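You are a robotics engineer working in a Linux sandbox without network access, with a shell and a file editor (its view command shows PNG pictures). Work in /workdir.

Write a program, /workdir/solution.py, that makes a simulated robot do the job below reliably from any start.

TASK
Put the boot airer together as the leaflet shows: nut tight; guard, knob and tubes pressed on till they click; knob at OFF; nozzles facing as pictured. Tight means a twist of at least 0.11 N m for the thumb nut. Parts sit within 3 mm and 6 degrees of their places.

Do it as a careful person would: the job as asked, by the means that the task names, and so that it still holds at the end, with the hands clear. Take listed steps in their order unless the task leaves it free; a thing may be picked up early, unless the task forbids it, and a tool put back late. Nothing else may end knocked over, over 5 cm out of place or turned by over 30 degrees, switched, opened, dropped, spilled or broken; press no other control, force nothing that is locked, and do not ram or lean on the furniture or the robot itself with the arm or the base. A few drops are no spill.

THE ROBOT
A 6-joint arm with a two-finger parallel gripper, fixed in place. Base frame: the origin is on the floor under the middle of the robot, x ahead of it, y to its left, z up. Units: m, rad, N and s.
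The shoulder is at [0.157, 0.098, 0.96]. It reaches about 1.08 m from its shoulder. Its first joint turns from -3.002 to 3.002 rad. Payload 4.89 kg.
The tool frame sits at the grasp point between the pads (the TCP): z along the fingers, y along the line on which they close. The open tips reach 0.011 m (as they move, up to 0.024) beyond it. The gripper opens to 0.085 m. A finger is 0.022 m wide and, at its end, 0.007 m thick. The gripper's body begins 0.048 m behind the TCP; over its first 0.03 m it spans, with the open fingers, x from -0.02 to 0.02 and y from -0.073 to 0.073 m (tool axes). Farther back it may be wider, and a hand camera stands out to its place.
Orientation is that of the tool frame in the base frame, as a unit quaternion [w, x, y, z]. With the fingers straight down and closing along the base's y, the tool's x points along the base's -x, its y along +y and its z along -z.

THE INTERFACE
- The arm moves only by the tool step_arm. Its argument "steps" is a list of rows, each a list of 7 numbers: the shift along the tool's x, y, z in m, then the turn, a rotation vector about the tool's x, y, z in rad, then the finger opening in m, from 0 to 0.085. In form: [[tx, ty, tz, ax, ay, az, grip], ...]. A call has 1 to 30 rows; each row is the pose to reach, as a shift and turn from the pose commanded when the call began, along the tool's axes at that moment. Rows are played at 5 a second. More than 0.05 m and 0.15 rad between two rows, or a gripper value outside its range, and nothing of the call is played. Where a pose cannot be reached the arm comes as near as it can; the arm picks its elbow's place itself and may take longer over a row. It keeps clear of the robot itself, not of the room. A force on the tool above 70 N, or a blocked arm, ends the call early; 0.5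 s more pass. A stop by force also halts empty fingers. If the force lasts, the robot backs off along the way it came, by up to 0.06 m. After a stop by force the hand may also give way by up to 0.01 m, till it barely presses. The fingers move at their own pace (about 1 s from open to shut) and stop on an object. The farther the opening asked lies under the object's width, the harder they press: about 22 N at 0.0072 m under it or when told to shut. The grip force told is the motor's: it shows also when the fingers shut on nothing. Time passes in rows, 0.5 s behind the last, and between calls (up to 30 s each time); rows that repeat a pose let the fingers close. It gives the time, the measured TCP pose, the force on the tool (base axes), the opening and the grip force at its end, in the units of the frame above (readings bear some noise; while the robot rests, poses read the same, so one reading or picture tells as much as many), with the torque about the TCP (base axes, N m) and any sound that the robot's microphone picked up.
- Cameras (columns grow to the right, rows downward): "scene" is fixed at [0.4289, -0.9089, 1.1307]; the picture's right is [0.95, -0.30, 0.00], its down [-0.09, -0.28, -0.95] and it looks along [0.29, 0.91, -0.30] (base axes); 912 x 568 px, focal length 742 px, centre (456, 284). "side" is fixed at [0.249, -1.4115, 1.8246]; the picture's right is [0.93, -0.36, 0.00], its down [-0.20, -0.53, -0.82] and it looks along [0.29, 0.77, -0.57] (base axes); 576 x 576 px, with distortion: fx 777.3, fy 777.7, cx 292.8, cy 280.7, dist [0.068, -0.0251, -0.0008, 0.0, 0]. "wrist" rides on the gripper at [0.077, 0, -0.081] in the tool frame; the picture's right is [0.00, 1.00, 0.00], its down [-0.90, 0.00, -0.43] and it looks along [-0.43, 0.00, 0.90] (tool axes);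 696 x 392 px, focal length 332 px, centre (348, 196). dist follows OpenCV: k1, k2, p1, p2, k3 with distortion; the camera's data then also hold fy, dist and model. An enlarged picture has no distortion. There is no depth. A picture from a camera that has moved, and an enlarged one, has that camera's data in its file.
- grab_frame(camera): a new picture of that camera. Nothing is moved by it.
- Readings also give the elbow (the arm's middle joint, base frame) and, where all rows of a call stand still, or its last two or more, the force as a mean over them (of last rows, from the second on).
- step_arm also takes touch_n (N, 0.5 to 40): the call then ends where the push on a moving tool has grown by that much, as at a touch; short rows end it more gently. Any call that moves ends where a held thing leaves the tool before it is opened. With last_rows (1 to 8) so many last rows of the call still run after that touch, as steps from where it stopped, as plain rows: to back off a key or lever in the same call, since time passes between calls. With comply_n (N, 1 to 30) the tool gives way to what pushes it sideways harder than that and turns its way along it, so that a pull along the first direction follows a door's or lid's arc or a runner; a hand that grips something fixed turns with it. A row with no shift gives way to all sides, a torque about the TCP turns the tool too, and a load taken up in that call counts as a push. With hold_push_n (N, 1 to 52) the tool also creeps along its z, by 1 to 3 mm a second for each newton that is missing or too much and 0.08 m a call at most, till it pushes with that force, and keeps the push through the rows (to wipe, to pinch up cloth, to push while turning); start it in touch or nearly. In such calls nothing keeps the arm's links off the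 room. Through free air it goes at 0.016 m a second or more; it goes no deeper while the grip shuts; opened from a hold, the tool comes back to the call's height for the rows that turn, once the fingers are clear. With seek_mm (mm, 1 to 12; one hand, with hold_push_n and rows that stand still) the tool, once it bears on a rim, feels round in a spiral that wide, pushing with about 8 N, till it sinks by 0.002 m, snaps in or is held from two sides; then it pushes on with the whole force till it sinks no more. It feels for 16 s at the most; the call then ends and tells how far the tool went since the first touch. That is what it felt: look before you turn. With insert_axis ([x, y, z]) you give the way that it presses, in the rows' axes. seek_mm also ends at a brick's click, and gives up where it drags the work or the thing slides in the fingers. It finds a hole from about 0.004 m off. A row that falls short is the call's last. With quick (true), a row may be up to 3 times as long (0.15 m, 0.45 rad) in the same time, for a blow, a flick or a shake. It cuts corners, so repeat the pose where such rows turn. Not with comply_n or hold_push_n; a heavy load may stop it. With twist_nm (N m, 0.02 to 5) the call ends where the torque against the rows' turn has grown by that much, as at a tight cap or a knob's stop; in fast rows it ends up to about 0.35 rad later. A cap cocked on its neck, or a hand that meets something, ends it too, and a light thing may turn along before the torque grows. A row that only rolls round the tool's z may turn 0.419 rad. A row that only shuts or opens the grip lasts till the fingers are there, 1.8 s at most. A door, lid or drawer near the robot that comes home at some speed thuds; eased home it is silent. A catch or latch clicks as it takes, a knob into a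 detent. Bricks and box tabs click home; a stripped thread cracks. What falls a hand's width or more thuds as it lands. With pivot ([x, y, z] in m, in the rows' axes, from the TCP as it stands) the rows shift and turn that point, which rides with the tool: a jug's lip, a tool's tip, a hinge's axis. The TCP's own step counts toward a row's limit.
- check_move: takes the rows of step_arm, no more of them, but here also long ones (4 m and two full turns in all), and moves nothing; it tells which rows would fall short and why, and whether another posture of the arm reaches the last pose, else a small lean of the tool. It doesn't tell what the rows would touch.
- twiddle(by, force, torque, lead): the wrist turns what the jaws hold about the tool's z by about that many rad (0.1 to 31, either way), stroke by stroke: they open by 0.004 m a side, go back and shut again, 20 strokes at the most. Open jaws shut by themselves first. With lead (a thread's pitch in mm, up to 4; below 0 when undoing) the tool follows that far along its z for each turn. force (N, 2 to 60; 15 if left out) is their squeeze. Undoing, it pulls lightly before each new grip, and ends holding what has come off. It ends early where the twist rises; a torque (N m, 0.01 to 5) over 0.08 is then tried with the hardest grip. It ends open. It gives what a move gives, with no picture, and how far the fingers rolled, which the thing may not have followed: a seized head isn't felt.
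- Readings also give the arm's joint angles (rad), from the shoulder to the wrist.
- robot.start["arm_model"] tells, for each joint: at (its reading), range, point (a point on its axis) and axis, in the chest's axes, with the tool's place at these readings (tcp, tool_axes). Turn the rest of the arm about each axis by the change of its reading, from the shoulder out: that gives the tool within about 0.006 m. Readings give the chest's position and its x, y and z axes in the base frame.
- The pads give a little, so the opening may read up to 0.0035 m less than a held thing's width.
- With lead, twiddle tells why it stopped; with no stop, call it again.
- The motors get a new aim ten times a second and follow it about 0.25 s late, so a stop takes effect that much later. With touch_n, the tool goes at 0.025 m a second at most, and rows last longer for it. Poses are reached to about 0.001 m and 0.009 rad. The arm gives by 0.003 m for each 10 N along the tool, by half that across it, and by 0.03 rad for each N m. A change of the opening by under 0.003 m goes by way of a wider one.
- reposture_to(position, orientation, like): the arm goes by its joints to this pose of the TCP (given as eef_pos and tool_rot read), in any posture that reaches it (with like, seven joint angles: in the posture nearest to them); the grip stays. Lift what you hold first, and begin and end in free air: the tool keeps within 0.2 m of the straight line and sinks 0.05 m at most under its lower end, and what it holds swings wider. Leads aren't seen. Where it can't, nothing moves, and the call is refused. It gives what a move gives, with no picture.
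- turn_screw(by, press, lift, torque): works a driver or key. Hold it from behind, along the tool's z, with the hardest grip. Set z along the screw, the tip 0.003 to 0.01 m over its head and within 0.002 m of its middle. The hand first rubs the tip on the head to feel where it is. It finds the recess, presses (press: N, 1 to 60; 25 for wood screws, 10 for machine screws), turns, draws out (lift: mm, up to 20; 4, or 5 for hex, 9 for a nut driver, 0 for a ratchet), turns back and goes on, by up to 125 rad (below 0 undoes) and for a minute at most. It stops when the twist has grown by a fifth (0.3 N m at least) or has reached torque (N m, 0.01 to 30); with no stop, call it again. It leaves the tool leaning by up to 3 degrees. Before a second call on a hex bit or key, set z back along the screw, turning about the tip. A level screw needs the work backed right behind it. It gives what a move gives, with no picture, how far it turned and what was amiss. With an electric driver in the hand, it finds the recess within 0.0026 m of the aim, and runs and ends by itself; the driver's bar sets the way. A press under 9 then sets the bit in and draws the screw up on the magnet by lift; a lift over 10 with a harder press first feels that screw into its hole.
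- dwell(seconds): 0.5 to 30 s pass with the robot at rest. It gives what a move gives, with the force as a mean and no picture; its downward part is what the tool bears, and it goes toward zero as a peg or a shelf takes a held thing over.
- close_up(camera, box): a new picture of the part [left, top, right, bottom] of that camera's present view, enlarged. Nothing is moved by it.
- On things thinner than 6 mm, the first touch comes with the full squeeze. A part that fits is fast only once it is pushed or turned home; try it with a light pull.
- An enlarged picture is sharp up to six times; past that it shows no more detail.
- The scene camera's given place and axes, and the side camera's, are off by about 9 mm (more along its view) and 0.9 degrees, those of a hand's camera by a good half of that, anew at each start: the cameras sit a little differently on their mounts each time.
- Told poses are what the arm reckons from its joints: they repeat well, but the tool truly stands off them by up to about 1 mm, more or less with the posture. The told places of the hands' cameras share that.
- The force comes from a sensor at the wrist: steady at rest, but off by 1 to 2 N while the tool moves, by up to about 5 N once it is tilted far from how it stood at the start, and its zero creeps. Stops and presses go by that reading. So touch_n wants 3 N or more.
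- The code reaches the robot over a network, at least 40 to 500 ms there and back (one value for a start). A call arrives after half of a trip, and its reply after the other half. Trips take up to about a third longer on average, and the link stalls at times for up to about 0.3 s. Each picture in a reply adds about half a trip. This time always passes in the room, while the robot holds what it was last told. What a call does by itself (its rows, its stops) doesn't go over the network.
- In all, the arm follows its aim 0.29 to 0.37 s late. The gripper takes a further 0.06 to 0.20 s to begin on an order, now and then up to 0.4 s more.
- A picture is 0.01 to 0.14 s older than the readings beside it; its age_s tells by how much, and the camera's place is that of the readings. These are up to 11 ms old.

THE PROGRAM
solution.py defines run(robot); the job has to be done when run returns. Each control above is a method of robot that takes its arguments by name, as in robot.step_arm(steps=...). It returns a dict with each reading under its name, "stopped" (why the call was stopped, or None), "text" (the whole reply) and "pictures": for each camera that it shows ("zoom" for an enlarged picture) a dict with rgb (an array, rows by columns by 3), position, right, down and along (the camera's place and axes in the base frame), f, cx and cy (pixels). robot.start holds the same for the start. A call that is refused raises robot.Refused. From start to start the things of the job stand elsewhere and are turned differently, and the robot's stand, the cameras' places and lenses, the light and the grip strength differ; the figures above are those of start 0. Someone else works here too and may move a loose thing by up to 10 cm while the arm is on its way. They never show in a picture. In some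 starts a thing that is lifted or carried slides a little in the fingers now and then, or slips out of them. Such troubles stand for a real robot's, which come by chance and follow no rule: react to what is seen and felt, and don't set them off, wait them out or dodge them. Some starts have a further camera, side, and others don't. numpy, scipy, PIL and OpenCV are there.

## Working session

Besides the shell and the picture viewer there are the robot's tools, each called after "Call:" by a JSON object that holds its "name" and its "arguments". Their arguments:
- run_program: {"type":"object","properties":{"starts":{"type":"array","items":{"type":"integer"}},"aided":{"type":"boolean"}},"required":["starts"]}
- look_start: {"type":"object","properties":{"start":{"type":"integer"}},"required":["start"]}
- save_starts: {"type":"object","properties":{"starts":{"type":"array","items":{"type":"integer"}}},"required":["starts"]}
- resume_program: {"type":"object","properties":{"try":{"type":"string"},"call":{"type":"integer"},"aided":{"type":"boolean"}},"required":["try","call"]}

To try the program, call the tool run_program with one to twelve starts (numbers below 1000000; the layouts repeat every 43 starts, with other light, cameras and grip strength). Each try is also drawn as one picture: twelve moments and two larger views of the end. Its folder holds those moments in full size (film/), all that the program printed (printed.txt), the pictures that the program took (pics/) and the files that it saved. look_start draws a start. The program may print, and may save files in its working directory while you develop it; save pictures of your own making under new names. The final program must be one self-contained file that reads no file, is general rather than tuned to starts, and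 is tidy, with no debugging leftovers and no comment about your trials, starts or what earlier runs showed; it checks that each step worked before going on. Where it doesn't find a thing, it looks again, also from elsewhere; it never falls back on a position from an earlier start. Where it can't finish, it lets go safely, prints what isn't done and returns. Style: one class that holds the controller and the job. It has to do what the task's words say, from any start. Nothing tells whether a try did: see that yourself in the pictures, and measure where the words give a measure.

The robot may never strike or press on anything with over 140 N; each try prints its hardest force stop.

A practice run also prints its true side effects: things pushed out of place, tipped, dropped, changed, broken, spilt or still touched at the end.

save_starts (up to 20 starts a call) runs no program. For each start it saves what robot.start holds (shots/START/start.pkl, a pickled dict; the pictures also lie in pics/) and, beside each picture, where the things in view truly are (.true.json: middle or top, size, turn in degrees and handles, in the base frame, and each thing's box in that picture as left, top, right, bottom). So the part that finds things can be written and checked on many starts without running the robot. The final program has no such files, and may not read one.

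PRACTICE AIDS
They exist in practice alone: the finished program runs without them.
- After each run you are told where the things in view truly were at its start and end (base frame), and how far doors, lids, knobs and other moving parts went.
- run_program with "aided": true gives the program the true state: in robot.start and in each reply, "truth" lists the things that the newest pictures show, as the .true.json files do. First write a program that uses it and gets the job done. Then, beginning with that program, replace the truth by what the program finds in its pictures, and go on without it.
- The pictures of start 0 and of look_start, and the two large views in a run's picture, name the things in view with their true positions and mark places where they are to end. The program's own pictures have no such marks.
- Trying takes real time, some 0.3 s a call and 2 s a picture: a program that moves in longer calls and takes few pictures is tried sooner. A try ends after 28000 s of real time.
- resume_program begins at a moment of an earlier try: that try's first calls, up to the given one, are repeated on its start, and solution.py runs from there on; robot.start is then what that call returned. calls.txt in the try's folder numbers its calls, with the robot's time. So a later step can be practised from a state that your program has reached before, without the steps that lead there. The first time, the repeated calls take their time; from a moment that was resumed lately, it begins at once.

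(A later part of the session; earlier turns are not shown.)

```bash
cd /workdir && cat dev/p1_geo.py
```

```text
"""Assembles the boot airer: finds each part with the hand camera, fits it and checks it."""
from contextlib import suppress
from functools import lru_cache
from itertools import product, takewhile

import cv2
import numpy as np
from scipy.optimize import least_squares
from scipy.spatial import ConvexHull
from scipy.spatial.transform import Rotation

MM = 0.001
DEG = np.pi / 180
X, Y, Z = np.eye(3)


class Record:
    """A plain bundle of named values."""

    def __init__(self, **values):
        vars(self).update(values)


# ---------------------------------------------------------------------- poses

def shift(*xyz):
    pose = np.eye(4)
    pose[:3, 3] = np.ravel(xyz)
    return pose


def turn(rotvec):
    pose = np.eye(4)
    pose[:3, :3] = cv2.Rodrigues(np.asarray(rotvec, float))[0]
    return pose


def inv(pose):
    return np.linalg.inv(pose)


def apply(pose, points):
    return np.asarray(points) @ pose[:3, :3].T + pose[:3, 3]


def rotvec(pose):
    return Rotation.from_matrix(pose[:3, :3]).as_rotvec()


def about(point, vector):
    return shift(point) @ turn(vector) @ shift(-np.asarray(point))


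def norm(vector):
    return np.linalg.norm(vector, axis=-1)


def unit(vector):
    return vector / (norm(vector)[..., None] + 1e-12)


def angle(a, b):
    return np.arctan2(norm(np.cross(a, b)), np.dot(a, b))


def swing(a, b):
    """The shortest turn that takes direction a to direction b."""
    return unit(np.cross(a, b)) * angle(a, b)


def line(start, end, step=0.045, turn_step=0.13):
    """Evenly spaced poses from just after start up to end."""
    way, spin = end[:3, 3] - start[:3, 3], rotvec(inv(start) @ end)
    count = int(max(norm(way) / step, norm(spin) / turn_step)) + 1
    return [shift(way * t) @ start @ turn(spin * t) for t in np.arange(1, count + 1) / count]


def wrap(value, period=2 * np.pi):
    return (value + period / 2) % period - period / 2


def ramp(value, zero, one):
    return np.clip((value - zero) / (one - zero), 0, 1)


DOWN = turn(Y * np.pi)


# --------------------------------------------- convex solids (arguments in mm)

def circle(radius, z, count=48, at=(0, 0)):
    a = np.arange(count) * 2 * np.pi / count
    return np.c_[at[0] + radius * np.cos(a), at[1] + radius * np.sin(a), np.full(count, z)] * MM


def bounded(points, planes):
    return Record(points=points, planes=planes, bounds=np.array([points.min(0), points.max(0)]))


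def solid(points):
    """A convex body: its corners and its largest faces."""
    hull = ConvexHull(points)
    a, b, c = points[hull.simplices].transpose(1, 0, 2)
    planes, face = np.unique(hull.equations.round(6), axis=0, return_inverse=True)
    area = np.bincount(face.ravel(), norm(np.cross(b - a, c - a)))
    return bounded(points[hull.vertices], planes[np.argsort(-area)[:50]])


def drum(*profile, at=(0, 0)):
    return solid(np.vstack([circle(radius, z, at=at) for radius, z in profile]))


def box(xs, ys, zs, pose=np.eye(4)):
    return solid(apply(pose, np.array(list(product(xs, ys, zs))) * MM))


def slab(outline, half, rounding):
    """An (x, z) outline drawn out along y and swollen by its edge radius."""
    ball = np.vstack([circle(rounding * np.cos(a), rounding * np.sin(a), 16)
                      for a in np.linspace(-90, 90, 7) * DEG])[:, [0, 2, 1]]
    core = np.array([(x, y, z) for x, z in outline for y in (-half, half)]) * MM
    return solid((core[:, None] + ball).reshape(-1, 3))


def moved(pose, bodies):
    return [bounded(apply(pose, body.points), body.planes @ inv(pose)) for body in bodies]


def skin(bodies, step, margin):
    """Small balls (x, y, z, radius) spread over the bodies' faces."""
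    points = []
    for body in bodies:
        for corners in body.points[ConvexHull(body.points).simplices]:
            n = int(norm(corners - np.roll(corners, 1, 0)).max() / (step * MM)) + 1
            points += [np.array([(i, j, n - i - j) for i in range(n + 1)
                                 for j in range(n + 1 - i)]) @ corners / n]
    points = np.vstack([body.points for body in bodies] + points)
    points = points[np.unique((points / (step * MM)).round(), axis=0, return_index=True)[1]]
    return np.c_[points, np.full(len(points), margin * MM)]


def gap(balls, bodies, enough=0.03):
    """The least distance from the balls to the bodies, counted up to enough."""
    low, high = balls[:, :3] - balls[:, 3:], balls[:, :3] + balls[:, 3:]
    bounds = np.array([body.bounds for body in bodies])
    apart = np.maximum(bounds[:, 0] - high.max(0), low.min(0) - bounds[:, 1]).max(1)
    for i in np.flatnonzero(apart < enough):
        near = balls[np.maximum(bounds[i, 0] - high, low - bounds[i, 1]).max(1) < enough]
        if len(near):
            planes = bodies[i].planes
            distance = (near[:, :3] @ planes[:, :3].T + planes[:, 3]).max(1) - near[:, 3]
            enough = min(enough, distance.min())
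    return enough


def crossing(bodies, eye, points, grow=0.0):
    """Where the sight line to each point enters each body (1 at the point, inf for a miss)."""
    planes = np.vstack([body.planes for body in bodies]).astype(np.float32)
    first = np.cumsum([0] + [len(body.planes) for body in bodies[:-1]])
    slope = (points - eye).astype(np.float32) @ planes[:, :3].T + 1e-12
    t = (grow - planes[:, :3] @ eye - planes[:, 3]).astype(np.float32) / slope
    enter = np.maximum.reduceat(np.where(slope < 0, t, 0), first, axis=1)
    leave = np.minimum.reduceat(np.where(slope > 0, t, np.inf), first, axis=1)
    return np.where(enter < leave, enter, np.inf)


# ------- marks: rows of (point, direction toward the brighter side, face normal)

def rim(radius, z, bright, count=32):
    """A circular edge on a top face; bright is +1 if it is lighter outside, else -1."""
    return np.c_[circle(radius, z, count), bright * unit(circle(1, 0, count)), np.tile(Z, (count, 1))]


def under(marks, height=0):
    """The marks, turned over onto the underside."""
    return marks * np.tile([1, -1, -1], 3) + np.eye(9)[2] * height


def stripe(centre, along, across, length, width, bright, count=3):
    """The outline of a printed bar on the face whose normal is along x across."""
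    sides = [(along * length * u + across * s * width / 2, across * s)
             for u in np.linspace(-0.36, 0.36, count) for s in (-1, 1)]
    ends = [(along * s * length / 2, along * s) for s in (-1, 1)]
    return np.array([np.r_[(centre + spot) * MM, out * bright, np.cross(along, across)]
                     for spot, out in sides + ends])


# ---------------------------------------------------------------------- parts

RED, BLUE, ORANGE, BRASS, GREY, BLACK, WHITE = range(7)
HUES = {RED: ((-25, -15, 11, 16), 0.3), BLUE: ((185, 200, 240, 255), 0.22),
        ORANGE: ((10, 15, 26.5, 29), 0.35), BRASS: ((35, 38, 60, 75), 0.42)}
SHADES = {GREY: (-1, 0, 0.7, 0.85), BLACK: (-1, 0, 0.36, 0.48), WHITE: (0.55, 0.7, 9, 10)}


def kind(name, colours, bodies, marks, period=0, reversible=False, lying=()):
    """A sort of part.

    period: the turn (degrees) after which it looks the same, 0 if it is round.
    lying: the tilts (degrees) at which it can rest, other than upright.
    """
    points = np.vstack([body.points for body in bodies])
    height = points[:, 2].max()
    rests = [turn(tilt * DEG) @ shift(0, 0, -height / 2) for tilt in (0 * X, *lying)]
    rests = [shift(0, 0, -apply(rest, points)[:, 2].min()) @ rest for rest in rests]
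    marks = np.vstack(marks)
    if reversible:
        marks = np.vstack([marks, under(marks, height)])
    cloud = np.random.default_rng(0).uniform(points.min(0) - 0.01, points.max(0) + 0.01, (6000, 3))
    depth = np.min([(cloud @ body.planes[:, :3].T + body.planes[:, 3]).max(1) for body in bodies], 0)
    inside, outside = (cloud[np.abs(depth - middle) < 0.003][:100] for middle in (-0.003, 0.007))
    return Record(name=name, colours=colours, bodies=bodies, marks=marks, points=points,
                  inside=inside, outside=outside, skin=skin(bodies, 6, 0),
                  height=height, middle=Z * height / 2, size=norm(points - Z * height / 2).max(),
                  flat=height < 0.02, period=period * DEG, reversible=reversible, rests=rests)


def nudged(kind, pose, way, spin):
    """A part's pose, shifted (mm) and turned about its middle (degrees)."""
    return shift(way * MM) @ about(apply(pose, kind.middle), spin * DEG) @ pose


def flipped(kind, pose):
    return pose @ about(kind.middle, X * np.pi)


def on_edge(part):
    return part.kind.flat and part.pose[2, 2] < 0.57


def tube(name, length):
    return kind(name, [GREY], [drum((15.4, 0), (16, 0.6), (16, length - 0.6), (15.4, length))],
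                [rim(13.1, length, 1, 48)], reversible=True, lying=[90 * X])


TOPPLED = [90 * X, 180 * X]
STUB = [drum((11, 0), (12.4, 1.5), (12.4, 18)), drum((17.3, 18), (17.3, 26), (15.5, 28))]
FAN = kind("fan wheel", [BLUE],
           [drum((10, 0), (10, 18))]
           + [box((9, 23.7), (-0.7, 0.7), (-5.2, 5.2),
                  turn(Z * k * 45 * DEG) @ shift(0, 0, 6 * MM) @ turn(X * 30 * DEG))
              for k in range(8)],
           [rim(9.7, 18, -1), rim(5.5, 18, 1), under(rim(9.7, 0, -1)), under(rim(5.5, 0, 1))], period=45,
           lying=[apply(turn(Z * 22.5 * DEG), tilt * X) for tilt in (90, 150, 180)])
NUT = kind("thumb nut", [BRASS], [drum((12, 0), (12, 11))],
           [rim(11.8, 11, -1), rim(5.3, 11, 1)], reversible=True, lying=[90 * X])
GUARD = kind("fan guard", [GREY], [drum((30, 0), (30, 50))],
             [rim(26.9, 50, 1, 48), under(rim(26.9, 0, 1, 48))], lying=TOPPLED)
FILTER = kind("air filter", [WHITE, BLACK], [drum((25, 0), (26, 1), (26, 15), (25, 16))],
              [rim(23.2, 16.2, -1, 48)], lying=TOPPLED)
KNOB = kind("timer knob", [BLACK], [drum((17, 0), (17, 16), (15, 18))],
            [rim(15, 18, -1), stripe((8.6, 0, 18.4), X, Y, 13.2, 3.3, -1, 9), under(rim(4.2, 0, 1))],
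            period=360, lying=TOPPLED)
SEAL = kind("seal ring", [RED], [drum((18.5, 0), (19.5, 1), (19.5, 5), (18.5, 6))],
            [rim(18.5, 6, -1), rim(14, 6, 1)], reversible=True,
            lying=[tilt * X for tilt in (90, 60, -60, 30, -30)])
SHORT, LONG = tube("short tube", 80), tube("long tube", 125)
COLLAR = kind("drip collar", [BLUE], [drum((27, 0), (29.3, 2), (29.4, 13)), drum((20, 0), (20, 16))],
              [rim(26.8, 13, 1), rim(20, 16, -1), rim(17.3, 16, 1), under(rim(18, 0, 1))], lying=TOPPLED)
BOOT = kind("boot nozzle", [ORANGE],
            STUB + [slab([(12.6, 31), (12.6, 47), (11.5, 51), (8.5, 54), (4.5, 55), (-42.6, 55),
                          (-42.6, 47.5), (-40.5, 44.5), (-15.5, 31)], 12, 3)],
            [stripe((x, 0, 58.2), Y, -X, 18, 2.6, 1) for x in (-16, -23, -30, -37)],
            period=360, lying=[94 * X, -94 * X, 180 * X, -52 * Y, 93 * Y])
MITTEN = kind("mitten nozzle", [ORANGE],
              STUB + [slab([(s * x, z) for s in (-1, 1) for x, z in
                            [(14, 31), (21.8, 48), (22.2, 52), (20.1, 63), (18, 69.5), (13.5, 73.5),
                             (9, 75)]], 6, 3)],
              [stripe((x, s * 9.2, 55), Z, s * X, 26, 2.4, 1) for x in (-12, -4, 4, 12) for s in (-1, 1)],
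              period=180, lying=[99 * X, 75 * Y])
NOZZLES = (BOOT, MITTEN)
LEAFLET = kind("leaflet", [WHITE], [box((0, 3), (-210, 210), (0, 297), turn(Y * 30 * DEG))],
               [np.zeros((0, 9))], period=360)
# Spots that tell a top from an underside: rows of light ones, of which one has to match, and dark ones.
TOPS = {GUARD: (circle(2.5, 43, 8)[None], circle(20, 43, 50)),
        FILTER: (circle(19.5, 16)[None], circle(24.6, 16)),
        KNOB: (np.stack([circle(radius, 18.4, 72) for radius in range(6, 14)], 1), circle(10, 18)),
        COLLAR: (circle(18.6, 16)[None], circle(23.4, 14.5))}
STOCK = [(GUARD, 1), (LONG, 2), (SHORT, 2), (BOOT, 2), (MITTEN, 2), (COLLAR, 2), (FILTER, 1),
         (FAN, 1), (SEAL, 4), (KNOB, 1), (NUT, 1)]

# The heater base: x toward its back, y to its left, z up from the work board (mm).
DECK = 54
MOTOR, SPINDLE = (-40, 40), (-46, -52)
MITTEN_SPIGOTS, BOOT_SPIGOTS = [(-20, 128), (-20, -128)], [(50, 62), (50, -62)]
SPIGOTS = MITTEN_SPIGOTS + BOOT_SPIGOTS
HOLES = np.array([(*at, 78) for at in SPIGOTS]) * MM
HEATER = ([box((-90, 90), (-160, 160), (0, DECK)), drum((27, DECK), (27, 60), at=MOTOR),
           drum((4, 60), (4, 86), at=MOTOR), drum((3, DECK), (3, 66), at=SPINDLE)]
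          + [drum((12.5, DECK), (12.5, 78), at=at) for at in SPIGOTS])
CASING = kind("heater base", [WHITE], [slab(list(product((-82, 82), (12, DECK - 8))), 152, 8)],
              [np.zeros((0, 9))], period=180)

# The work board that carries the base, with its stands and holders, and the bench under it.
BENCH = -10
SEAL_STANDS = [drum((16, 0), (16, 8), at=(-212, y)) for y in (-310, -235, 235, 310)]
BOARD = ([box((-260, 110), (-450, 450), (BENCH, 0))] + SEAL_STANDS
         + [drum((19, 0), (19, 16), at=(-88, y)) for y in (-320, -235, 235, 320)]
         + [drum((12.5, 0), (12.5, 16), at=(38, y)) for y in (-310, -235, 235, 310)])
PATCHES = [(-170, y) for y in (0, 60, -60, 120, -120)] + list(product((-160, -20), (-390, 390)))
LEAFLET_STAND = [solid(np.vstack([LEAFLET.points, LEAFLET.points * [1, 1, 0]])),
                 box((0, 160), (-235, 235), (-6, -2))]
LEAFLET_ZONE = [slab([(135, 0), (330, 0), (275, 250), (330, 250)], 330, 5)]
BENCH_TOP = [box((-285, 600), (-590, 620), (-60, BENCH))]
WALL_AND_SHELF = [box((-900, 600), (620, 700), (-700, 900)), box((122, 600), (-600, 620), (592, 1200))]

# The space over the board that is searched for parts.
CELL, CORNER, GRID = 0.004, np.array([-0.31, -0.6, -0.01]), (165, 304, 35)

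# Camera stops over the board: (eye, target, roll of the hand in degrees).
CALIBRATION = [(eye, (0, 0, 0.07), yaw) for eye, yaw in
               [((-0.05, 0.24, 0.36), -80), ((-0.06, -0.02, 0.40), -80), ((0.02, 0, 0.36), 0),
                ((-0.06, 0.02, 0.40), 80), ((-0.05, -0.24, 0.36), 80)]]
SURVEY = ([((-0.08, y, 0.41), (0.09, 0.95 * y, 0), 0) for y in np.linspace(-0.48, 0.48, 5)]
          + [((-0.28, y, 0.40), (-0.13, 0.95 * y, 0), 0) for y in np.linspace(0.48, -0.48, 5)])


# ---------------------------------------------------------- the leaflet's steps

def pinch(width, height, depth, floor=2, roof=np.inf, spins=range(0, 360, 15), lean=30, aside=(0, 0),
          slacks=(14, 7), cost=0, squeeze=8, soft=False):
    """A way to hold a part (mm, degrees).

    The pads meet it at this height and the tips reach depth farther, but never under floor nor, where
    they come from the part's underside, over roof.
    spins: the hand's turns about the part's axis. lean: how far it may lean off that axis, save at need.
    slacks, squeeze: how much wider than the part the fingers come in, and how much narrower they shut.
    soft: the grip squashes the part.
    """
    most = 150 if roof < np.inf else lean + 20 * (0 < lean < 50)
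    leans = {value: abs(value) / 12 + 10 * (abs(value) > lean) for value in range(-most, most + 1, 10)}
    return Record(width=width * MM, height=height, depth=depth, floor=floor, roof=roof, spins=spins,
                  aside=aside, leans=leans, slacks=slacks, cost=cost, squeeze=squeeze * MM, soft=soft)


BY_THE_WALL = pinch(12, 4, 2.5, 1.5, spins=range(0, 360, 30), lean=0, aside=(0, 13.2), slacks=[7.5])
BY_THE_FLANGE = pinch(34.5, 16, 6, -20, lean=150, cost=16)
PINCHES = {
    FAN: [pinch(19.5, 16, 3.5, 12.5, lean=0), pinch(47, 6, 9, 1.5, 14, spins=range(0, 360, 45), cost=6)],
    NUT: [pinch(23.5, 6, 9, 2, 9, lean=20)],
    GUARD: [pinch(59.5, 38, 10, 2, 40, lean=130)],
    KNOB: [pinch(33.5, 9, 9, 3, 16, spins=np.arange(11.25, 360, 22.5), lean=40)],
    FILTER: [pinch(52, 8, 9, 8.7, lean=20, cost=2), pinch(52, 8, 9, 2, 14)],
    SEAL: [BY_THE_WALL,
           *(pinch(39, 3, depth, -20, lean=90, cost=3 - depth, squeeze=13, soft=True)
             for depth in (3, 1.7, 0.5))],
    SHORT: [pinch(32, 64 - 16 * n, 8, lean=130, cost=1.6 * n) for n in range(3)],
    LONG: [pinch(32, 109 - 16 * n, 8, lean=130, cost=1.6 * n) for n in range(4)],
    COLLAR: [pinch(58, 8, 9, 2.5, 14)],
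    MITTEN: [pinch(18, 60, 10, spins=[0, 180], lean=50),
             pinch(50.5, 51, 7, spins=[90, 270], lean=130, cost=4), BY_THE_FLANGE],
    BOOT: [*(pinch(30, 47, 8, spins=[90 - 90 * s], lean=50, aside=(-5 * s, 0)) for s in (1, -1)),
           *(pinch(61, 47, 7, spins=[90 * s], lean=130, aside=(0, 15 * s), cost=4) for s in (1, -1)),
           BY_THE_FLANGE]}


def step(kind, spots, seat, mouth, release=None, yaws=None, clicks=False):
    """Parts of a kind go on at the spots.

    Heights of a part's underside (mm): where it sits, where it first meets its mate, and where the
    hand lets it go. yaws: the ways that it may face (degrees), if that matters.
    """
    return Record(kind=kind, spots=spots, seat=seat * MM, mouth=mouth * MM, hover=(max(mouth, 78) + 14) * MM,
                  release=(release or seat) * MM, yaws=yaws, clicks=clicks)


PITCH, TIGHT = 1.25 * MM, 0.16
AWKWARD, FAR = 16, 0.88
HANGING = [(Z * 18.5, apply(turn(Z * a * DEG), X * 28)) for a in range(0, 360, 45)]
SPIRAL = [apply(turn(Z * 2.4 * n), -X * np.sqrt(n) * 0.65 * MM) for n in range(10)]
STEPS = [step(FAN, [MOTOR], 60, 86),
         step(NUT, [MOTOR], 78, 86, release=84),
         step(GUARD, [MOTOR], DECK, 86, clicks=True),
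         step(KNOB, [SPINDLE], DECK, 66, yaws=[0], clicks=True),
         step(FILTER, [MOTOR], 97, 104),
         step(SEAL, SPIGOTS, DECK, 78, release=77.5),
         step(SHORT, MITTEN_SPIGOTS, 60, 78, clicks=True),
         step(LONG, BOOT_SPIGOTS, 60, 78, clicks=True),
         step(COLLAR, BOOT_SPIGOTS, 60, 185, release=124),
         step(MITTEN, MITTEN_SPIGOTS, 122, 140, yaws=[90, 270]),
         step(BOOT, BOOT_SPIGOTS, 167, 185, yaws=[0])]
STEP_OF = {step.kind: step for step in STEPS}


# --------------------------------------------------------------- hand and arm

CAMERA = shift(0.077, 0, -0.0807) @ turn(Y * -25.5 * DEG) @ turn(Z * 90 * DEG)
OPEN, HOVER = 0.085, 0.045
HOME = np.array([0.5, 0.1, 1.12])


def tip(opening):
    """How far the finger tips reach beyond the TCP."""
    return np.sqrt(0.0567 ** 2 - (opening / 2 - 0.0054) ** 2) - 0.0319


@lru_cache(maxsize=None)
def hand(opening_mm):
    """The hand's solids in the tool frame; the first four are the fingers."""
    y, z = opening_mm / 2, tip(opening_mm * MM) / MM

    def pair(half, outline):
        return [solid(np.array([(x, s * a, b) for x in (-half, half) for a, b in outline]) * MM)
                for s in (-1, 1)]

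    return (pair(11, [(y, z), (y + 7, z), (y, z - 38), (y + 7, z - 38)])
            + pair(8, [(y + 7, z - 5), (y + 14, z - 10), (y + 14, z - 40), (y, z - 40)])
            + pair(14, [(y, z - 38), (y + 14, z - 36), (y + 31, z - 43), (y + 33, z - 52),
                        (68, -76), (63, -98), (10, -98), (y, z - 52)])
            + pair(20, [(y, z - 42), (y + 12, z - 42), (y + 12, z - 54), (20, -80), (6, -70)])
            + [box((-16, 16), (-30, 30), (-48, -105)), drum((39, -98), (39, -160)),
               box((-57, -30), (-20, 20), (-84, -126)), box((30, 80), (-8, 8), (-102, -128)),
               box((-14, 14), (-13, 13), (-35, -2), CAMERA)])


@lru_cache(maxsize=None)
def hand_skin(opening_mm):
    solids = hand(opening_mm)
    return np.vstack([skin(solids[:4], 3.5, 1), skin(solids[4:9], 8, 3), skin(solids[9:], 12, 8)])


SHOULDER = np.array([0.06, 0, 0.96])
UPPER_ARM, FOREARM, SIDESTEP, WRIST_LINK, HAND_LENGTH = 0.425, 0.392, 0.134, 0.1, 0.242
# The elbow's stretch and fold (cosines), the hand's cant and roll.
LIMITS, MARGINS = np.array([0.978, 0.93, 78 * DEG, 3.03]), np.array([0.009, 0.01, 7 * DEG, 0.12])
# A compact posture, and how far each joint goes toward it on a detour.
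TUCKED = np.array([0, 0.1, 1.7, 0, 0, 0])
DETOURS = [(0, 0, 0, 0, 0, 0), (0, 0, 0, 0, 0.4, 0), (0, 0.5, 0.5, 0, 0.2, 0), (0, 1, 1, 0.5, 0.4, 0)]


def posture(pose, spare=0.0):
    """Swing, upper arm and forearm slopes, and the hand's pitch, cant and roll; None if out of reach.

    spare: how much of the usual margin to the joints' limits has to remain, from 0 to 1.
    """
    wrist = apply(pose, -Z * HAND_LENGTH) - SHOULDER
    if norm(wrist[:2]) < 0.25 + 0.02 * spare:
        return None
    heading = np.arctan2(wrist[1], wrist[0]) - np.arcsin(SIDESTEP / norm(wrist[:2]))
    back = turn(-Z * heading)
    m = back @ pose @ DOWN
    pitch, cant, roll = np.arctan2(m[0, 2], m[2, 2]), -np.arcsin(m[1, 2]), np.arctan2(m[1, 0], m[1, 1])
    out, _, up = apply(back, wrist) - apply(turn(Y * pitch), X * WRIST_LINK)
    cosine = (out ** 2 + up ** 2 - UPPER_ARM ** 2 - FOREARM ** 2) / (2 * UPPER_ARM * FOREARM)
    if np.any([cosine, -cosine, abs(cant), abs(roll)] > LIMITS - spare * MARGINS):
        return None
    bend = np.arccos(cosine)
    upper = np.arctan2(out, up) - np.arctan2(FOREARM * np.sin(bend), UPPER_ARM + FOREARM * cosine)
    if abs(upper + bend - pitch - 1.8) > 2.9 - 0.08 * spare:
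        return None
    return np.array([heading, upper, upper + bend, pitch, cant, roll])


def stance(angles):
    """The tool's pose at a posture, and balls that cover the forearm and wrist."""
    heading, upper, fore, pitch, cant, roll = angles
    root = shift(SHOULDER) @ turn(Z * heading)
    elbow = apply(turn(Y * upper), Z * UPPER_ARM)
    first = elbow + apply(turn(Y * fore), Z * FOREARM)
    second = first + Y * SIDESTEP
    wrist = shift(second) @ turn(Y * pitch) @ shift(X * WRIST_LINK) @ turn(X * cant) @ turn(Z * roll) @ DOWN
    chain = [(elbow, first, 14, 0.05), (first - Y * 0.02, second - Y * 0.04, 5, 0.05),
             (1.2 * second - 0.2 * wrist[:3, 3], wrist[:3, 3], 5, 0.05),
             (wrist[:3, 3], apply(wrist, Z * 0.07), 4, 0.05)]
    balls = np.vstack([np.c_[apply(root, np.linspace(a, b, n)), np.full(n, r)] for a, b, n, r in chain])
    return root @ wrist @ shift(Z * HAND_LENGTH), balls


def sweep(start, end):
    """The tool's poses from just after one posture up to another, in rows that the arm accepts."""
    fine = [stance(angles)[0] for angles in np.linspace(start, end, 41)]
    pace = max(max(norm(b[:3, 3] - a[:3, 3]) / 0.045, norm(rotvec(inv(a) @ b)) / 0.13)
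               for a, b in zip(fine, fine[1:]))
    return [stance(angles)[0] for angles in np.linspace(start, end, int(40 * pace) + 2)[1:]]


class Setback(Exception):
    """A step did not work out; it may be tried again."""
```

```bash
cd /workdir && cat dev/p2_see.py
```

```text
class Assembler:
    """The arm's controller and the assembly job."""

    # ------------------------------------------------------------------ pictures

    def as_view(self, picture, opening):
        told = shift(picture["position"])
        u, _, v = np.linalg.svd(np.array([picture[k] for k in ("right", "down", "along")]).T)
        told[:3, :3] = u @ v
        return Record(rgb=np.ascontiguousarray(picture["rgb"]), told=told, pose=told @ self.mount,
                      f=picture["f"], centre=np.array([picture["cx"], picture["cy"]]) - 0.5,
                      tool=told @ inv(self.camera), fingers=hand(round(opening / MM))[:8])

    @staticmethod
    def project(view, points):
        local = (points - view.pose[:3, 3]) @ view.pose[:3, :3]
        return local[..., :2] / np.maximum(local[..., 2:], 0.005) * view.f + view.centre

    @staticmethod
    def framed(view, pixels, border=2):
        (height, width), u, v = view.rgb.shape[:2], pixels[..., 0], pixels[..., 1]
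        return (u > border) & (v > border) & (u < width - 1 - border) & (v < height - 1 - border)

    @staticmethod
    def sample(image, pixels):
        return cv2.remap(image, np.asarray(pixels, np.float32), None, cv2.INTER_LINEAR,
                         borderMode=cv2.BORDER_REPLICATE)

    def likeness(self, rgb, colour):
        """How well each pixel matches a colour, from 0 to 1."""
        rgb = rgb.astype(np.float32) / self.cast + 8
        hue, vivid, light = cv2.split(cv2.cvtColor(rgb, cv2.COLOR_RGB2HSV))
        if colour in HUES:
            bounds, least = HUES[colour]
            match = np.interp(wrap(hue - 120, 360) + 120, bounds, (0, 1, 1, 0))
            match *= ramp(vivid, least, least + 0.1)
        else:
            match = np.interp(light / self.white, SHADES[colour], (0, 1, 1, 0)) * ramp(vivid, 0.28, 0.18)
            match *= ramp((rgb[..., 0] + rgb[..., 2]) / rgb[..., 1], 1.76, 1.88)
        return match.astype(np.float32)

    # ------------------------------------------------- heater base and calibration

    def dark_spots(self, view):
        """Round dark patches with white all about them: their pixels and radii."""
        grey = cv2.GaussianBlur(view.rgb, (0, 0), 0.7).min(2)
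        white = np.percentile(grey, 97)
        spots = []
        for level in (0.62, 0.45):
            contours, _ = cv2.findContours((grey < level * white).astype(np.uint8), cv2.RETR_LIST,
                                           cv2.CHAIN_APPROX_NONE)
            for contour in contours:
                area = -cv2.contourArea(contour, True)
                if not 25 < area < 12000:
                    continue
                centre, axes, _ = cv2.fitEllipse(contour)
                around = centre + (contour[:, 0] - centre) * 1.6
                if (min(axes) > 0.45 * max(axes) and area > 0.7 * axes[0] * axes[1]
                        and np.median(self.sample(grey, around[None])) > 0.62 * white
                        and all(norm(spot[:2] - centre) > 4 for spot in spots)):
                    spots.append(np.r_[centre, max(axes) / 2])
        return np.reshape(spots, (-1, 3))

    def spot_base(self, view):
        """The base's rough pose from the pattern of its motor disc and spigot holes, or None."""
        spots = self.dark_spots(view)
        eye = view.pose[:3, 3]
        rays = np.c_[(spots[:, :2] - view.centre) / view.f, np.ones(len(spots))] @ view.pose[:3, :3].T
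        rays /= -rays[:, 2:]
        pattern = np.vstack([HOLES, np.array([*MOTOR, 58]) * MM])
        radii = np.array([9, 9, 9, 9, 27]) * MM
        best, found = 3.0, None
        for i, j, a, b in product(range(len(spots)), range(len(spots)), range(4), range(4)):
            if i == j or a >= b:
                continue
            ratio = complex(*(rays[i] - rays[j])[:2]) / complex(*(HOLES[a] - HOLES[b])[:2])
            if abs(np.angle(ratio)) > 60 * DEG or not 0.2 < 1 / abs(ratio) < 0.8:
                continue
            pose = shift(eye + rays[i] / abs(ratio)) @ turn(Z * np.angle(ratio)) @ shift(-HOLES[a])
            points = apply(pose, pattern)
            miss = norm(self.project(view, points)[:, None] - spots[:, :2])
            size = view.f * radii / apply(inv(view.pose), points)[:, 2]
            alike = np.abs(np.log(spots[:, 2] / size[:, None])) < 0.4
            score = (ramp(miss, 8, 2) * alike).max(1).sum()
            if score > best:
                best, found = score, pose
        return found

    def hole_pixels(self, view, base):
        """The middles of the spigot holes that show cleanly: (hole number, pixel) pairs."""
        spots = self.dark_spots(view)
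        grey = view.rgb.astype(np.float32).mean(2)
        offsets = np.arange(-2, 2.01, 0.25)
        found = []
        for number, hole in enumerate(HOLES if len(spots) else []):
            middle = self.project(view, apply(base, hole))
            ring = self.project(view, apply(base, hole + circle(9, 0))) - middle
            spot = spots[np.argmin(norm(spots[:, :2] - middle))]
            if norm(spot[:2] - middle) > 3.5 * spot[2] or abs(np.log(spot[2] / norm(ring).max())) > 0.3:
                continue
            normal = unit((np.roll(ring, 1, 0) - np.roll(ring, -1, 0))[:, ::-1] * [1, -1])
            normal *= np.sign((normal * ring).sum())
            design, fit = np.c_[normal, np.ones(len(ring))], np.r_[spot[:2], 0]
            for _ in range(4):
                lines = (fit[:2] + ring)[:, None] + normal[:, None] * (offsets + fit[2])[:, None]
                rise = np.maximum(np.diff(self.sample(grey, lines)), 0) ** 2 + 1e-6
                edge = rise @ (offsets[1:] - 0.125) / rise.sum(1)
                step = np.linalg.lstsq(design, edge, rcond=None)[0]
                fit += step
            if np.std(edge - design @ step) < 0.25 and self.framed(view, fit[:2] + ring).all():
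                found.append((number, fit[:2]))
        return found

    def solve_mount(self, views):
        """Fits the base's pose and the hand camera's true mounting together."""
        seen = [(view, self.hole_pixels(view, self.base)) for view in views]
        seen = [(view, [n for n, _ in holes], np.array([p for _, p in holes]))
                for view, holes in seen if holes]
        if len(seen) < 5:
            return False

        def unpack(x):
            return shift(x[:3]) @ self.base @ turn(x[3:6]), shift(x[6:9]) @ turn(x[9:])

        def errors(x):
            base, mount = unpack(x)
            rows = [base[:2, 2] / 0.0015, x[6:9] / 0.008, x[9:] / 0.01]
            for view, numbers, pixels in seen:
                view.pose = view.told @ mount
                miss = self.project(view, apply(base, HOLES[numbers])) - pixels
                rows += [miss.mean(0) / 0.2, (miss - miss.mean(0)).ravel() / 0.08]
            return np.concatenate(rows)

        result = least_squares(errors, np.zeros(12), x_scale=MM)
        result = least_squares(errors, result.x, x_scale=MM, loss="soft_l1", f_scale=1.5)
        self.base, self.mount = unpack(result.x)
        for view in views:
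            view.pose = view.told @ self.mount
        return np.median(np.abs(result.fun)) < 2

    def learn_cast(self, views):
        """Takes the camera's colour cast from the base's white deck."""
        deck = apply(self.base, np.array(list(product((-5, 10, 25), range(-90, 91, 10), [DECK]))) * MM)
        colours = np.vstack([self.sample(v.rgb, self.project(v, deck)[None])[0] for v in views])
        colours = colours[(colours.min(1) > 90) & (colours.max(1) < 250)]
        if len(colours):
            self.cast = np.median(colours / colours.mean(1, keepdims=True), 0).astype(np.float32)
            self.white = float(np.median(colours))

    # ------------------------------------------------------- fitting parts to views

    def contour(self, view, kind, pose, hiders):
        """A part's outline and marks where they show: points, picture normals and which are marks."""
        eye = view.pose[:3, 3]
        own = moved(pose, kind.bodies)
        spacing = kind.size / 16 * view.f / norm(pose[:3, 3] - eye)
        points, normals, owner = [], [], []
        for number, body in enumerate(own):
            pixels = self.project(view, body.points)
            order = cv2.convexHull(pixels.astype(np.float32), returnPoints=False).ravel()
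            order = np.r_[order, order[0]]
            loop, sides = body.points[order], np.diff(pixels[order], axis=0)
            length = np.r_[0, np.cumsum(norm(sides))]
            at = np.interp(np.arange(spacing / 2, length[-1], spacing)[:200], length, np.arange(len(loop)))
            side = at.astype(int)
            points.append(loop[side] + (loop[side + 1] - loop[side]) * (at - side)[:, None])
            normals.append(unit(sides[side, ::-1] * [1, -1]))
            owner += [number] * len(side)
        points, normals = np.vstack(points), np.vstack(normals)
        free = (np.isinf(crossing(own, eye, points)) | np.eye(len(own), dtype=bool)[owner]).all(1)

        spots = apply(pose, kind.marks[:, :3])
        bright, face = kind.marks[:, 3:6] @ pose[:3, :3].T, kind.marks[:, 6:] @ pose[:3, :3].T
        pixels = self.project(view, spots)
        across = unit((self.project(view, spots + np.cross(bright, face) * MM) - pixels)[:, ::-1] * [1, -1])
        across *= np.sign((across * (self.project(view, spots + bright * MM) - pixels)).sum(1))[:, None]
        facing = (unit(eye - spots) * face).sum(1) > 0.3
        facing &= crossing(own, eye, spots, -0.5 * MM).min(1) > 1

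        points = np.vstack([points[free], spots[facing]])
        normals = np.vstack([normals[free], across[facing]])
        marked = np.arange(len(points)) >= free.sum()
        cover = crossing(hiders + moved(view.tool, view.fingers), eye, points, MM).min(1)
        shown = ((1 - cover) * norm(points - eye) < 4 * MM) & self.framed(view, self.project(view, points))
        return points[shown], normals[shown], marked[shown], shown.mean()

    def edge_offsets(self, view, kind, pixels, normals, marked, reach):
        """How far along each normal the picture's best matching edge lies, and how clear it is."""
        step = max(reach / 10, 0.45)
        offsets = np.arange(-14, 15) * step
        lines = pixels[:, None] + normals[:, None] * offsets[:, None]
        aside = (normals[:, ::-1] * [1, -1])[:, None] * max(1, step)
        rgb = np.mean([self.sample(view.rgb, lines + k * aside) for k in (-1, 0, 1)], 0, np.float32)
        like = cv2.blur(self.likeness(rgb, kind.colours[-1]), (3, 1))
        inner, outer = like[:, :-6], like[:, 6:]
        change = rgb[:, 4:-2] - rgb[:, 2:-4] + 0.5 * (rgb[:, 5:-1] - rgb[:, 1:-5])
        rise = change.mean(2)
        tint = norm(change - rise[..., None])
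        slope = np.where(marked[:, None], np.maximum(rise, 0), np.hypot(rise, 1.5 * tint))
        clear = slope / (slope + 0.09 * self.white)
        clear *= np.where(marked[:, None], 1, (0.1 + 0.9 * inner) * (1 - 0.7 * outer))
        best = np.argmax((clear * (1 - 0.4 * np.linspace(-1, 1, 23) ** 2))[:, 1:-1], 1) + 1
        near = np.abs(np.arange(23) - best[:, None]) <= 3
        weights = near * slope ** 3 + 1e-9
        return weights @ offsets[3:-3] / weights.sum(1), ramp(clear[np.arange(len(best)), best], 0.1, 0.4)

    def fit(self, kind, pose, views, hiders, reach=6, spread=(20, 20, 20, 30, 30, 30), axes=np.eye(4)):
        """Refines a part's pose by its edges. Gives the pose and the share of edges that agree.

        reach: how far to search (mm). spread: how far the pose may be off (mm, degrees) in the axes.
        """
        start, quality = pose, 0.0
        prior = np.kron(np.eye(2), axes[:3, :3].T) / (np.repeat([MM, DEG], 3) * spread)[:, None]
        for span in np.r_[reach, np.geomspace(reach, 1.2, 6), 1.2] * MM:
            middle = apply(pose, kind.middle)
            rows = [prior]
            sides = [prior @ np.r_[apply(start, kind.middle) - middle, rotvec(start @ inv(pose))]]
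            agree = []
            for view in views:
                points, normals, marked, _ = self.contour(view, kind, pose, hiders)
                if len(points) < 8:
                    continue
                pixels = self.project(view, points)
                scale = view.f / norm(middle - view.pose[:3, 3])
                miss, clear = self.edge_offsets(view, kind, pixels, normals, marked, span * scale)
                nudges = [np.tile(e, (len(points), 1)) for e in (X, Y, Z)]
                nudges += [np.cross(e, points - middle) for e in (X, Y, Z)]
                slopes = ((self.project(view, points + np.array(nudges) * MM) - pixels) * normals).sum(2)
                weights = clear / (1 + (miss / max(0.35 * span * scale, 1)) ** 2) ** 2
                weights = np.sqrt(weights) / np.hypot(0.9, 0.4 * MM * scale)
                rows.append(slopes.T / MM * weights[:, None])
                sides.append(miss * weights)
                agree += list(clear * ramp(np.abs(miss) / np.hypot(1.0, 0.6 * MM * scale), 1.5, 0.7))
            step = np.linalg.lstsq(np.vstack(rows), np.concatenate(sides), rcond=None)[0]
            if not kind.period:
                step[3:] -= pose[:3, 2] * (pose[:3, 2] @ step[3:])
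            pose = shift(step[:3]) @ about(middle, step[3:]) @ pose
            quality = np.sum(agree) / max(len(agree), 25)
        return pose, quality

    @staticmethod
    def facing(pose, views):
        """The views that show a part's top."""
        return [view for view in views if unit(view.pose[:3, 3] - pose[:3, 3]) @ pose[:3, 2] > 0.4]

    def contrasts(self, kind, pose, views, hiders):
        """For each view with a free sight of a part's top, how much its light spots outshine its dark ones."""
        light, dark = (apply(pose, spots) for spots in TOPS[kind])
        for view in self.facing(pose, views):
            cover = crossing(hiders + moved(view.tool, view.fingers), view.pose[:3, 3], dark).min(1)
            if np.mean((cover > 1) & self.framed(view, self.project(view, dark))) > 0.9:
                high, low = (self.sample(view.rgb, self.project(view, spots)).mean((1, 2)).max() + 5
                             for spots in (light, dark[None]))
                yield high / low

    def right_way_up(self, kind, pose, views, hiders):
        """A factor on a fit's quality: 1 if the part's top and underside look as they should, else 0.5."""
        if kind not in TOPS:
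            return 1.0
        votes = [ramp(value, 1.5, 2) for value in self.contrasts(kind, pose, views, hiders)]
        votes += [ramp(value, 2, 1.5) for value in self.contrasts(kind, flipped(kind, pose), views, hiders)]
        return 0.5 + 0.5 * np.median(votes or [1])

    @staticmethod
    def in_the_way(bodies, views, point, radius):
        """Those of the bodies that may hide something near the point."""
        hit = np.min([crossing(bodies, view.pose[:3, 3], point[None], radius)[0] for view in views], 0)
        return [body for body, enter in zip(bodies, hit) if enter < 1.1]

    # ---------------------------------------------------------- finding the parts

    def colour_space(self, views, solids):
        """For each colour, the share of views in which each cell over the bench shows it."""
        shares = np.zeros((7, *GRID), np.float32)
        seen = np.full(GRID, 0.8, np.float32)
        cells = np.indices(GRID).reshape(3, GRID[0], -1).transpose(1, 2, 0) * CELL + CORNER
        cells = np.ascontiguousarray(cells, np.float32)
        for view in views:
            local = cv2.transform(cells, (inv(view.pose) @ self.board)[:3])
            pixels = local[..., :2] / np.maximum(local[..., 2:], 0.01) * view.f + np.float32(view.centre)
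            height, width = view.rgb.shape[:2]
            rays = (np.indices((width // 4, height // 4)).T.reshape(-1, 2) * 4 + 1.5 - view.centre) / view.f
            depth = crossing(solids + moved(view.tool, view.fingers), view.pose[:3, 3],
                             apply(view.pose, np.c_[rays, np.ones(len(rays))]), 2 * MM).min(1)
            depth = cv2.resize(np.minimum(depth, 9).reshape(height // 4, -1), (width, height),
                               interpolation=cv2.INTER_NEAREST)
            shown = self.framed(view, pixels) & (local[..., 2] < self.sample(depth, pixels))
            seen += shown.reshape(GRID)
            smooth = cv2.GaussianBlur(view.rgb, (0, 0), 0.7)
            for colour in range(7):
                like = cv2.blur(self.likeness(smooth, colour), (3, 3))
                shares[colour] += (self.sample(like, pixels) * shown).reshape(GRID)
        return shares / seen

    def guesses(self, kind, shares, ground, count):
        """The likeliest resting poses for a kind of part, by how well its shape fills its colour."""
        border = np.array([20, 20, 32])
        space = np.pad(np.minimum(shares[kind.colours].sum(0), 1), border[:, None])
        cells = np.argwhere(cv2.dilate(shares[kind.colours[0]].max(2), np.ones((9, 9))) > 0.45)
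        cells = cells[np.all((cells > 4) & (cells < np.array(GRID[:2]) - 5), axis=1)]
        cells = np.c_[cells, ground[tuple(cells.T)]]
        strides = np.array(space.strides) // space.itemsize
        origins = (cells + border) @ strides

        def filling(probes):
            offsets = (probes[probes[:, 2] > 0] / CELL).round().astype(int) @ strides
            return space.ravel()[origins[:, None] + offsets].mean(1)

        found = []
        for number, rest in enumerate(kind.rests):
            span = (np.pi if kind.reversible else 2 * np.pi) if number else max(kind.period, DEG)
            yaws = np.arange(0, span, 12 * DEG)
            poses = [turn(Z * yaw) @ rest for yaw in yaws]
            scores = np.array([filling(apply(pose, kind.inside)) - 0.8 * filling(apply(pose, kind.outside))
                               for pose in poses])
            for _ in range((count + 1) * (3 if span > 2 else 1) + 1):
                if scores.max(initial=0) < 0.06:
                    break
                best, cell = np.unravel_index(scores.argmax(), scores.shape)
                found.append(self.board @ shift(cells[cell] * CELL + CORNER) @ poses[best])
                distance = norm((cells - cells[cell])[:, :2]) * CELL
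                scores[np.ix_(np.abs(wrap(yaws - yaws[best], span)) < span / 7, distance < 0.02)] = 0
                scores[:, distance < 0.035] *= 0.75
        return found

    def perches(self, kind):
        """Poses in which a part may have been left on or over one of its free spots."""
        step = STEP_OF[kind]
        nudges = [(0 * Z, 0 * Z), (Z * ((step.mouth - step.seat) / MM - 3), 0 * Z)] + HANGING * (kind is SEAL)
        return [nudged(kind, self.seat_pose(spot, (step.yaws or [0])[0], step.seat), *nudge)
                for nudge in nudges for spot in self.free_spots(step)]

    def aim_knob(self, pose, views):
        """Turns a knob's pose so that its x lies along the white pointer."""
        spokes = np.stack([circle(radius, 18.4, 72) for radius in range(4, 14)])
        glow = np.zeros(72)
        for view in self.facing(pose, views):
            pixels = self.project(view, apply(pose, spokes))
            glow += (self.sample(view.rgb, pixels).min(2) * self.framed(view, pixels)).sum(0)
        return pose @ turn(Z * np.argmax(glow + np.roll(glow, 1) + np.roll(glow, -1)) * 5 * DEG)

    def match(self, kind, guess, views, bodies):
        """Fits a rough guess to the views that show it best: the pose and its quality."""
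        middle = apply(guess, kind.middle)
        hiders = self.in_the_way(bodies, views, middle, kind.size)
        ranked = sorted([(self.contour(view, kind, guess, hiders)[3], view) for view in views
                         if self.framed(view, self.project(view, middle))],
                        key=lambda entry: -entry[0] / norm(entry[1].pose[:3, 3] - middle))
        views = [view for share, view in ranked[:5] if share > 0.35]
        if len(views) < 2 or max(share for share, _ in ranked) < 0.65:
            return guess, 0.0

        def slide(start):
            return self.fit(kind, start, views, hiders, 8, (20, 20, 1, 1.5, 1.5, 30))

        pose, quality = slide(guess)
        if kind is KNOB:
            pose = self.aim_knob(pose, views)
        elif kind.period > 3 and 0.25 < quality < 0.7:
            turned = [slide(nudged(kind, pose, 0 * Z, Z * yaw)) for yaw in (-18, 18)]
            pose, quality = max([(pose, quality)] + turned, key=lambda entry: entry[1])
        if quality > 0.15:
            pose, quality = self.fit(kind, pose, views, hiders, 5)
        return pose, quality * self.right_way_up(kind, pose, views, hiders)

    def find_leaflet(self, views):
        hiders = moved(self.base, HEATER[:1])
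        for yaw, y in product((0, 8, -8), (0, -0.06, 0.06, -0.12, 0.12, -0.18, 0.18)):
            pose = self.board @ shift(0.162, y, -0.0045) @ turn(Z * yaw * DEG)
            for reach in (35, 12):
                pose, quality = self.fit(LEAFLET, pose, views, hiders, reach, (30, 30, 0.5, 0.1, 0.1, 10))
            if quality > 0.65:
                return pose
        return None

    def follow_base(self, views):
        """Measures the base anew; if it has been pushed, all that is fitted to it has gone along."""
        pose = self.base
        for reach in (20, 5):
            pose, quality = self.fit(CASING, pose, views, self.clutter(), reach, (20, 20, 0.1, 0.1, 0.1, 5))
        change = inv(self.base) @ pose
        change = shift(*change[:2, 3], 0) @ turn(Z * rotvec(change)[2])
        self.log("base", round(quality, 2), self.tell(change, np.eye(4)))  #DEV
        if quality > 0.33 and norm(apply(change, HOLES) - HOLES).max() > MM:
            for part in self.parts:
                part.pose = self.base @ change @ inv(self.base) @ part.pose
            self.base = self.base @ change

    def find_parts(self, views):
        """Finds anew every part that is not yet fitted."""
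        if len(views) < 2:
            raise Setback("the camera could not be brought over the bench")
        self.parts = [part for part in self.parts if part.seat]
        if self.doubt:
            self.follow_base(views)
        fitted = [body for part in self.parts for body in moved(part.pose, part.kind.bodies)]
        shares = self.colour_space(views, moved(self.base, HEATER[:2]) + self.leaflet + fitted)
        floors = BOARD[:1] + SEAL_STANDS + moved(inv(self.board) @ self.base, HEATER[:1])
        columns = np.indices((*GRID[:2], 1)).reshape(3, -1).T * CELL + CORNER
        ground = np.maximum(1 - crossing(floors, Z * 20, columns).min(1), 0) * 20 / CELL
        ground = ground.round().astype(int).reshape(GRID[:2])
        for kind, count in STOCK:
            wanted = count - sum(part.kind is kind for part in self.parts)
            doubtful = []
            for guess in self.guesses(kind, shares, ground, wanted) + self.perches(kind) if wanted else []:
                if wanted and self.vacant(kind, guess):
                    pose, quality = self.match(kind, guess, views, self.obstacles())
                    if quality > 0.8:
                        self.q = quality  #DEV
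                        wanted -= self.admit(kind, pose)
                    elif quality > max(0.42 - 0.05 * self.doubt, 0.27):
                        doubtful.append((pose, quality))
            for pose, _ in sorted(doubtful, key=lambda entry: -entry[1]):
                if wanted:
                    self.q = _  #DEV
                    wanted -= self.admit(kind, pose)

    def vacant(self, kind, pose):
        """Tells whether a part could be at a pose without being inside something known."""
        core = np.c_[apply(pose, (kind.inside + kind.middle) / 2), np.zeros(len(kind.inside))]
        loose = [part for part in self.parts if not part.seat]
        others = [body for part in loose for body in moved(part.pose, part.kind.bodies)]
        middles = [apply(part.pose, part.kind.middle) for part in loose]
        return (gap(core, others + self.leaflet + moved(self.base, HEATER[:1])) > -3 * MM
                and all(norm(middle - apply(pose, kind.middle)) > 0.012 for middle in middles))

    def admit(self, kind, pose):
        if not self.vacant(kind, pose):
            return False
        if kind.reversible and pose[2, 2] < 0:
            pose = flipped(kind, pose)
        self.parts.append(Record(kind=kind, pose=self.settled(kind, pose, 9, 4), seat=None, shifted=False))
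        self.parts[-1].quality = self.q; self.log('found', kind.name, round(self.q, 2), self.tell(pose, self.board))  #DEV
        return True

    def settled(self, kind, pose, tilt=4, sink=2.5):
        """Stands a part squarely on what is under it, if within tilt (degrees) and sink (mm) of that."""
        upright = about(apply(pose, kind.middle), swing(pose[:3, 2], self.board[:3, 2])) @ pose
        height = (inv(self.board) @ upright)[2, 3] / MM
        level = min((BENCH, 0, 8, DECK), key=lambda level: abs(level - height))
        if angle(pose[:3, 2], Z) < tilt * DEG and abs(level - height) < sink:
            return shift(Z * (level - height) * MM) @ upright
        return pose
```

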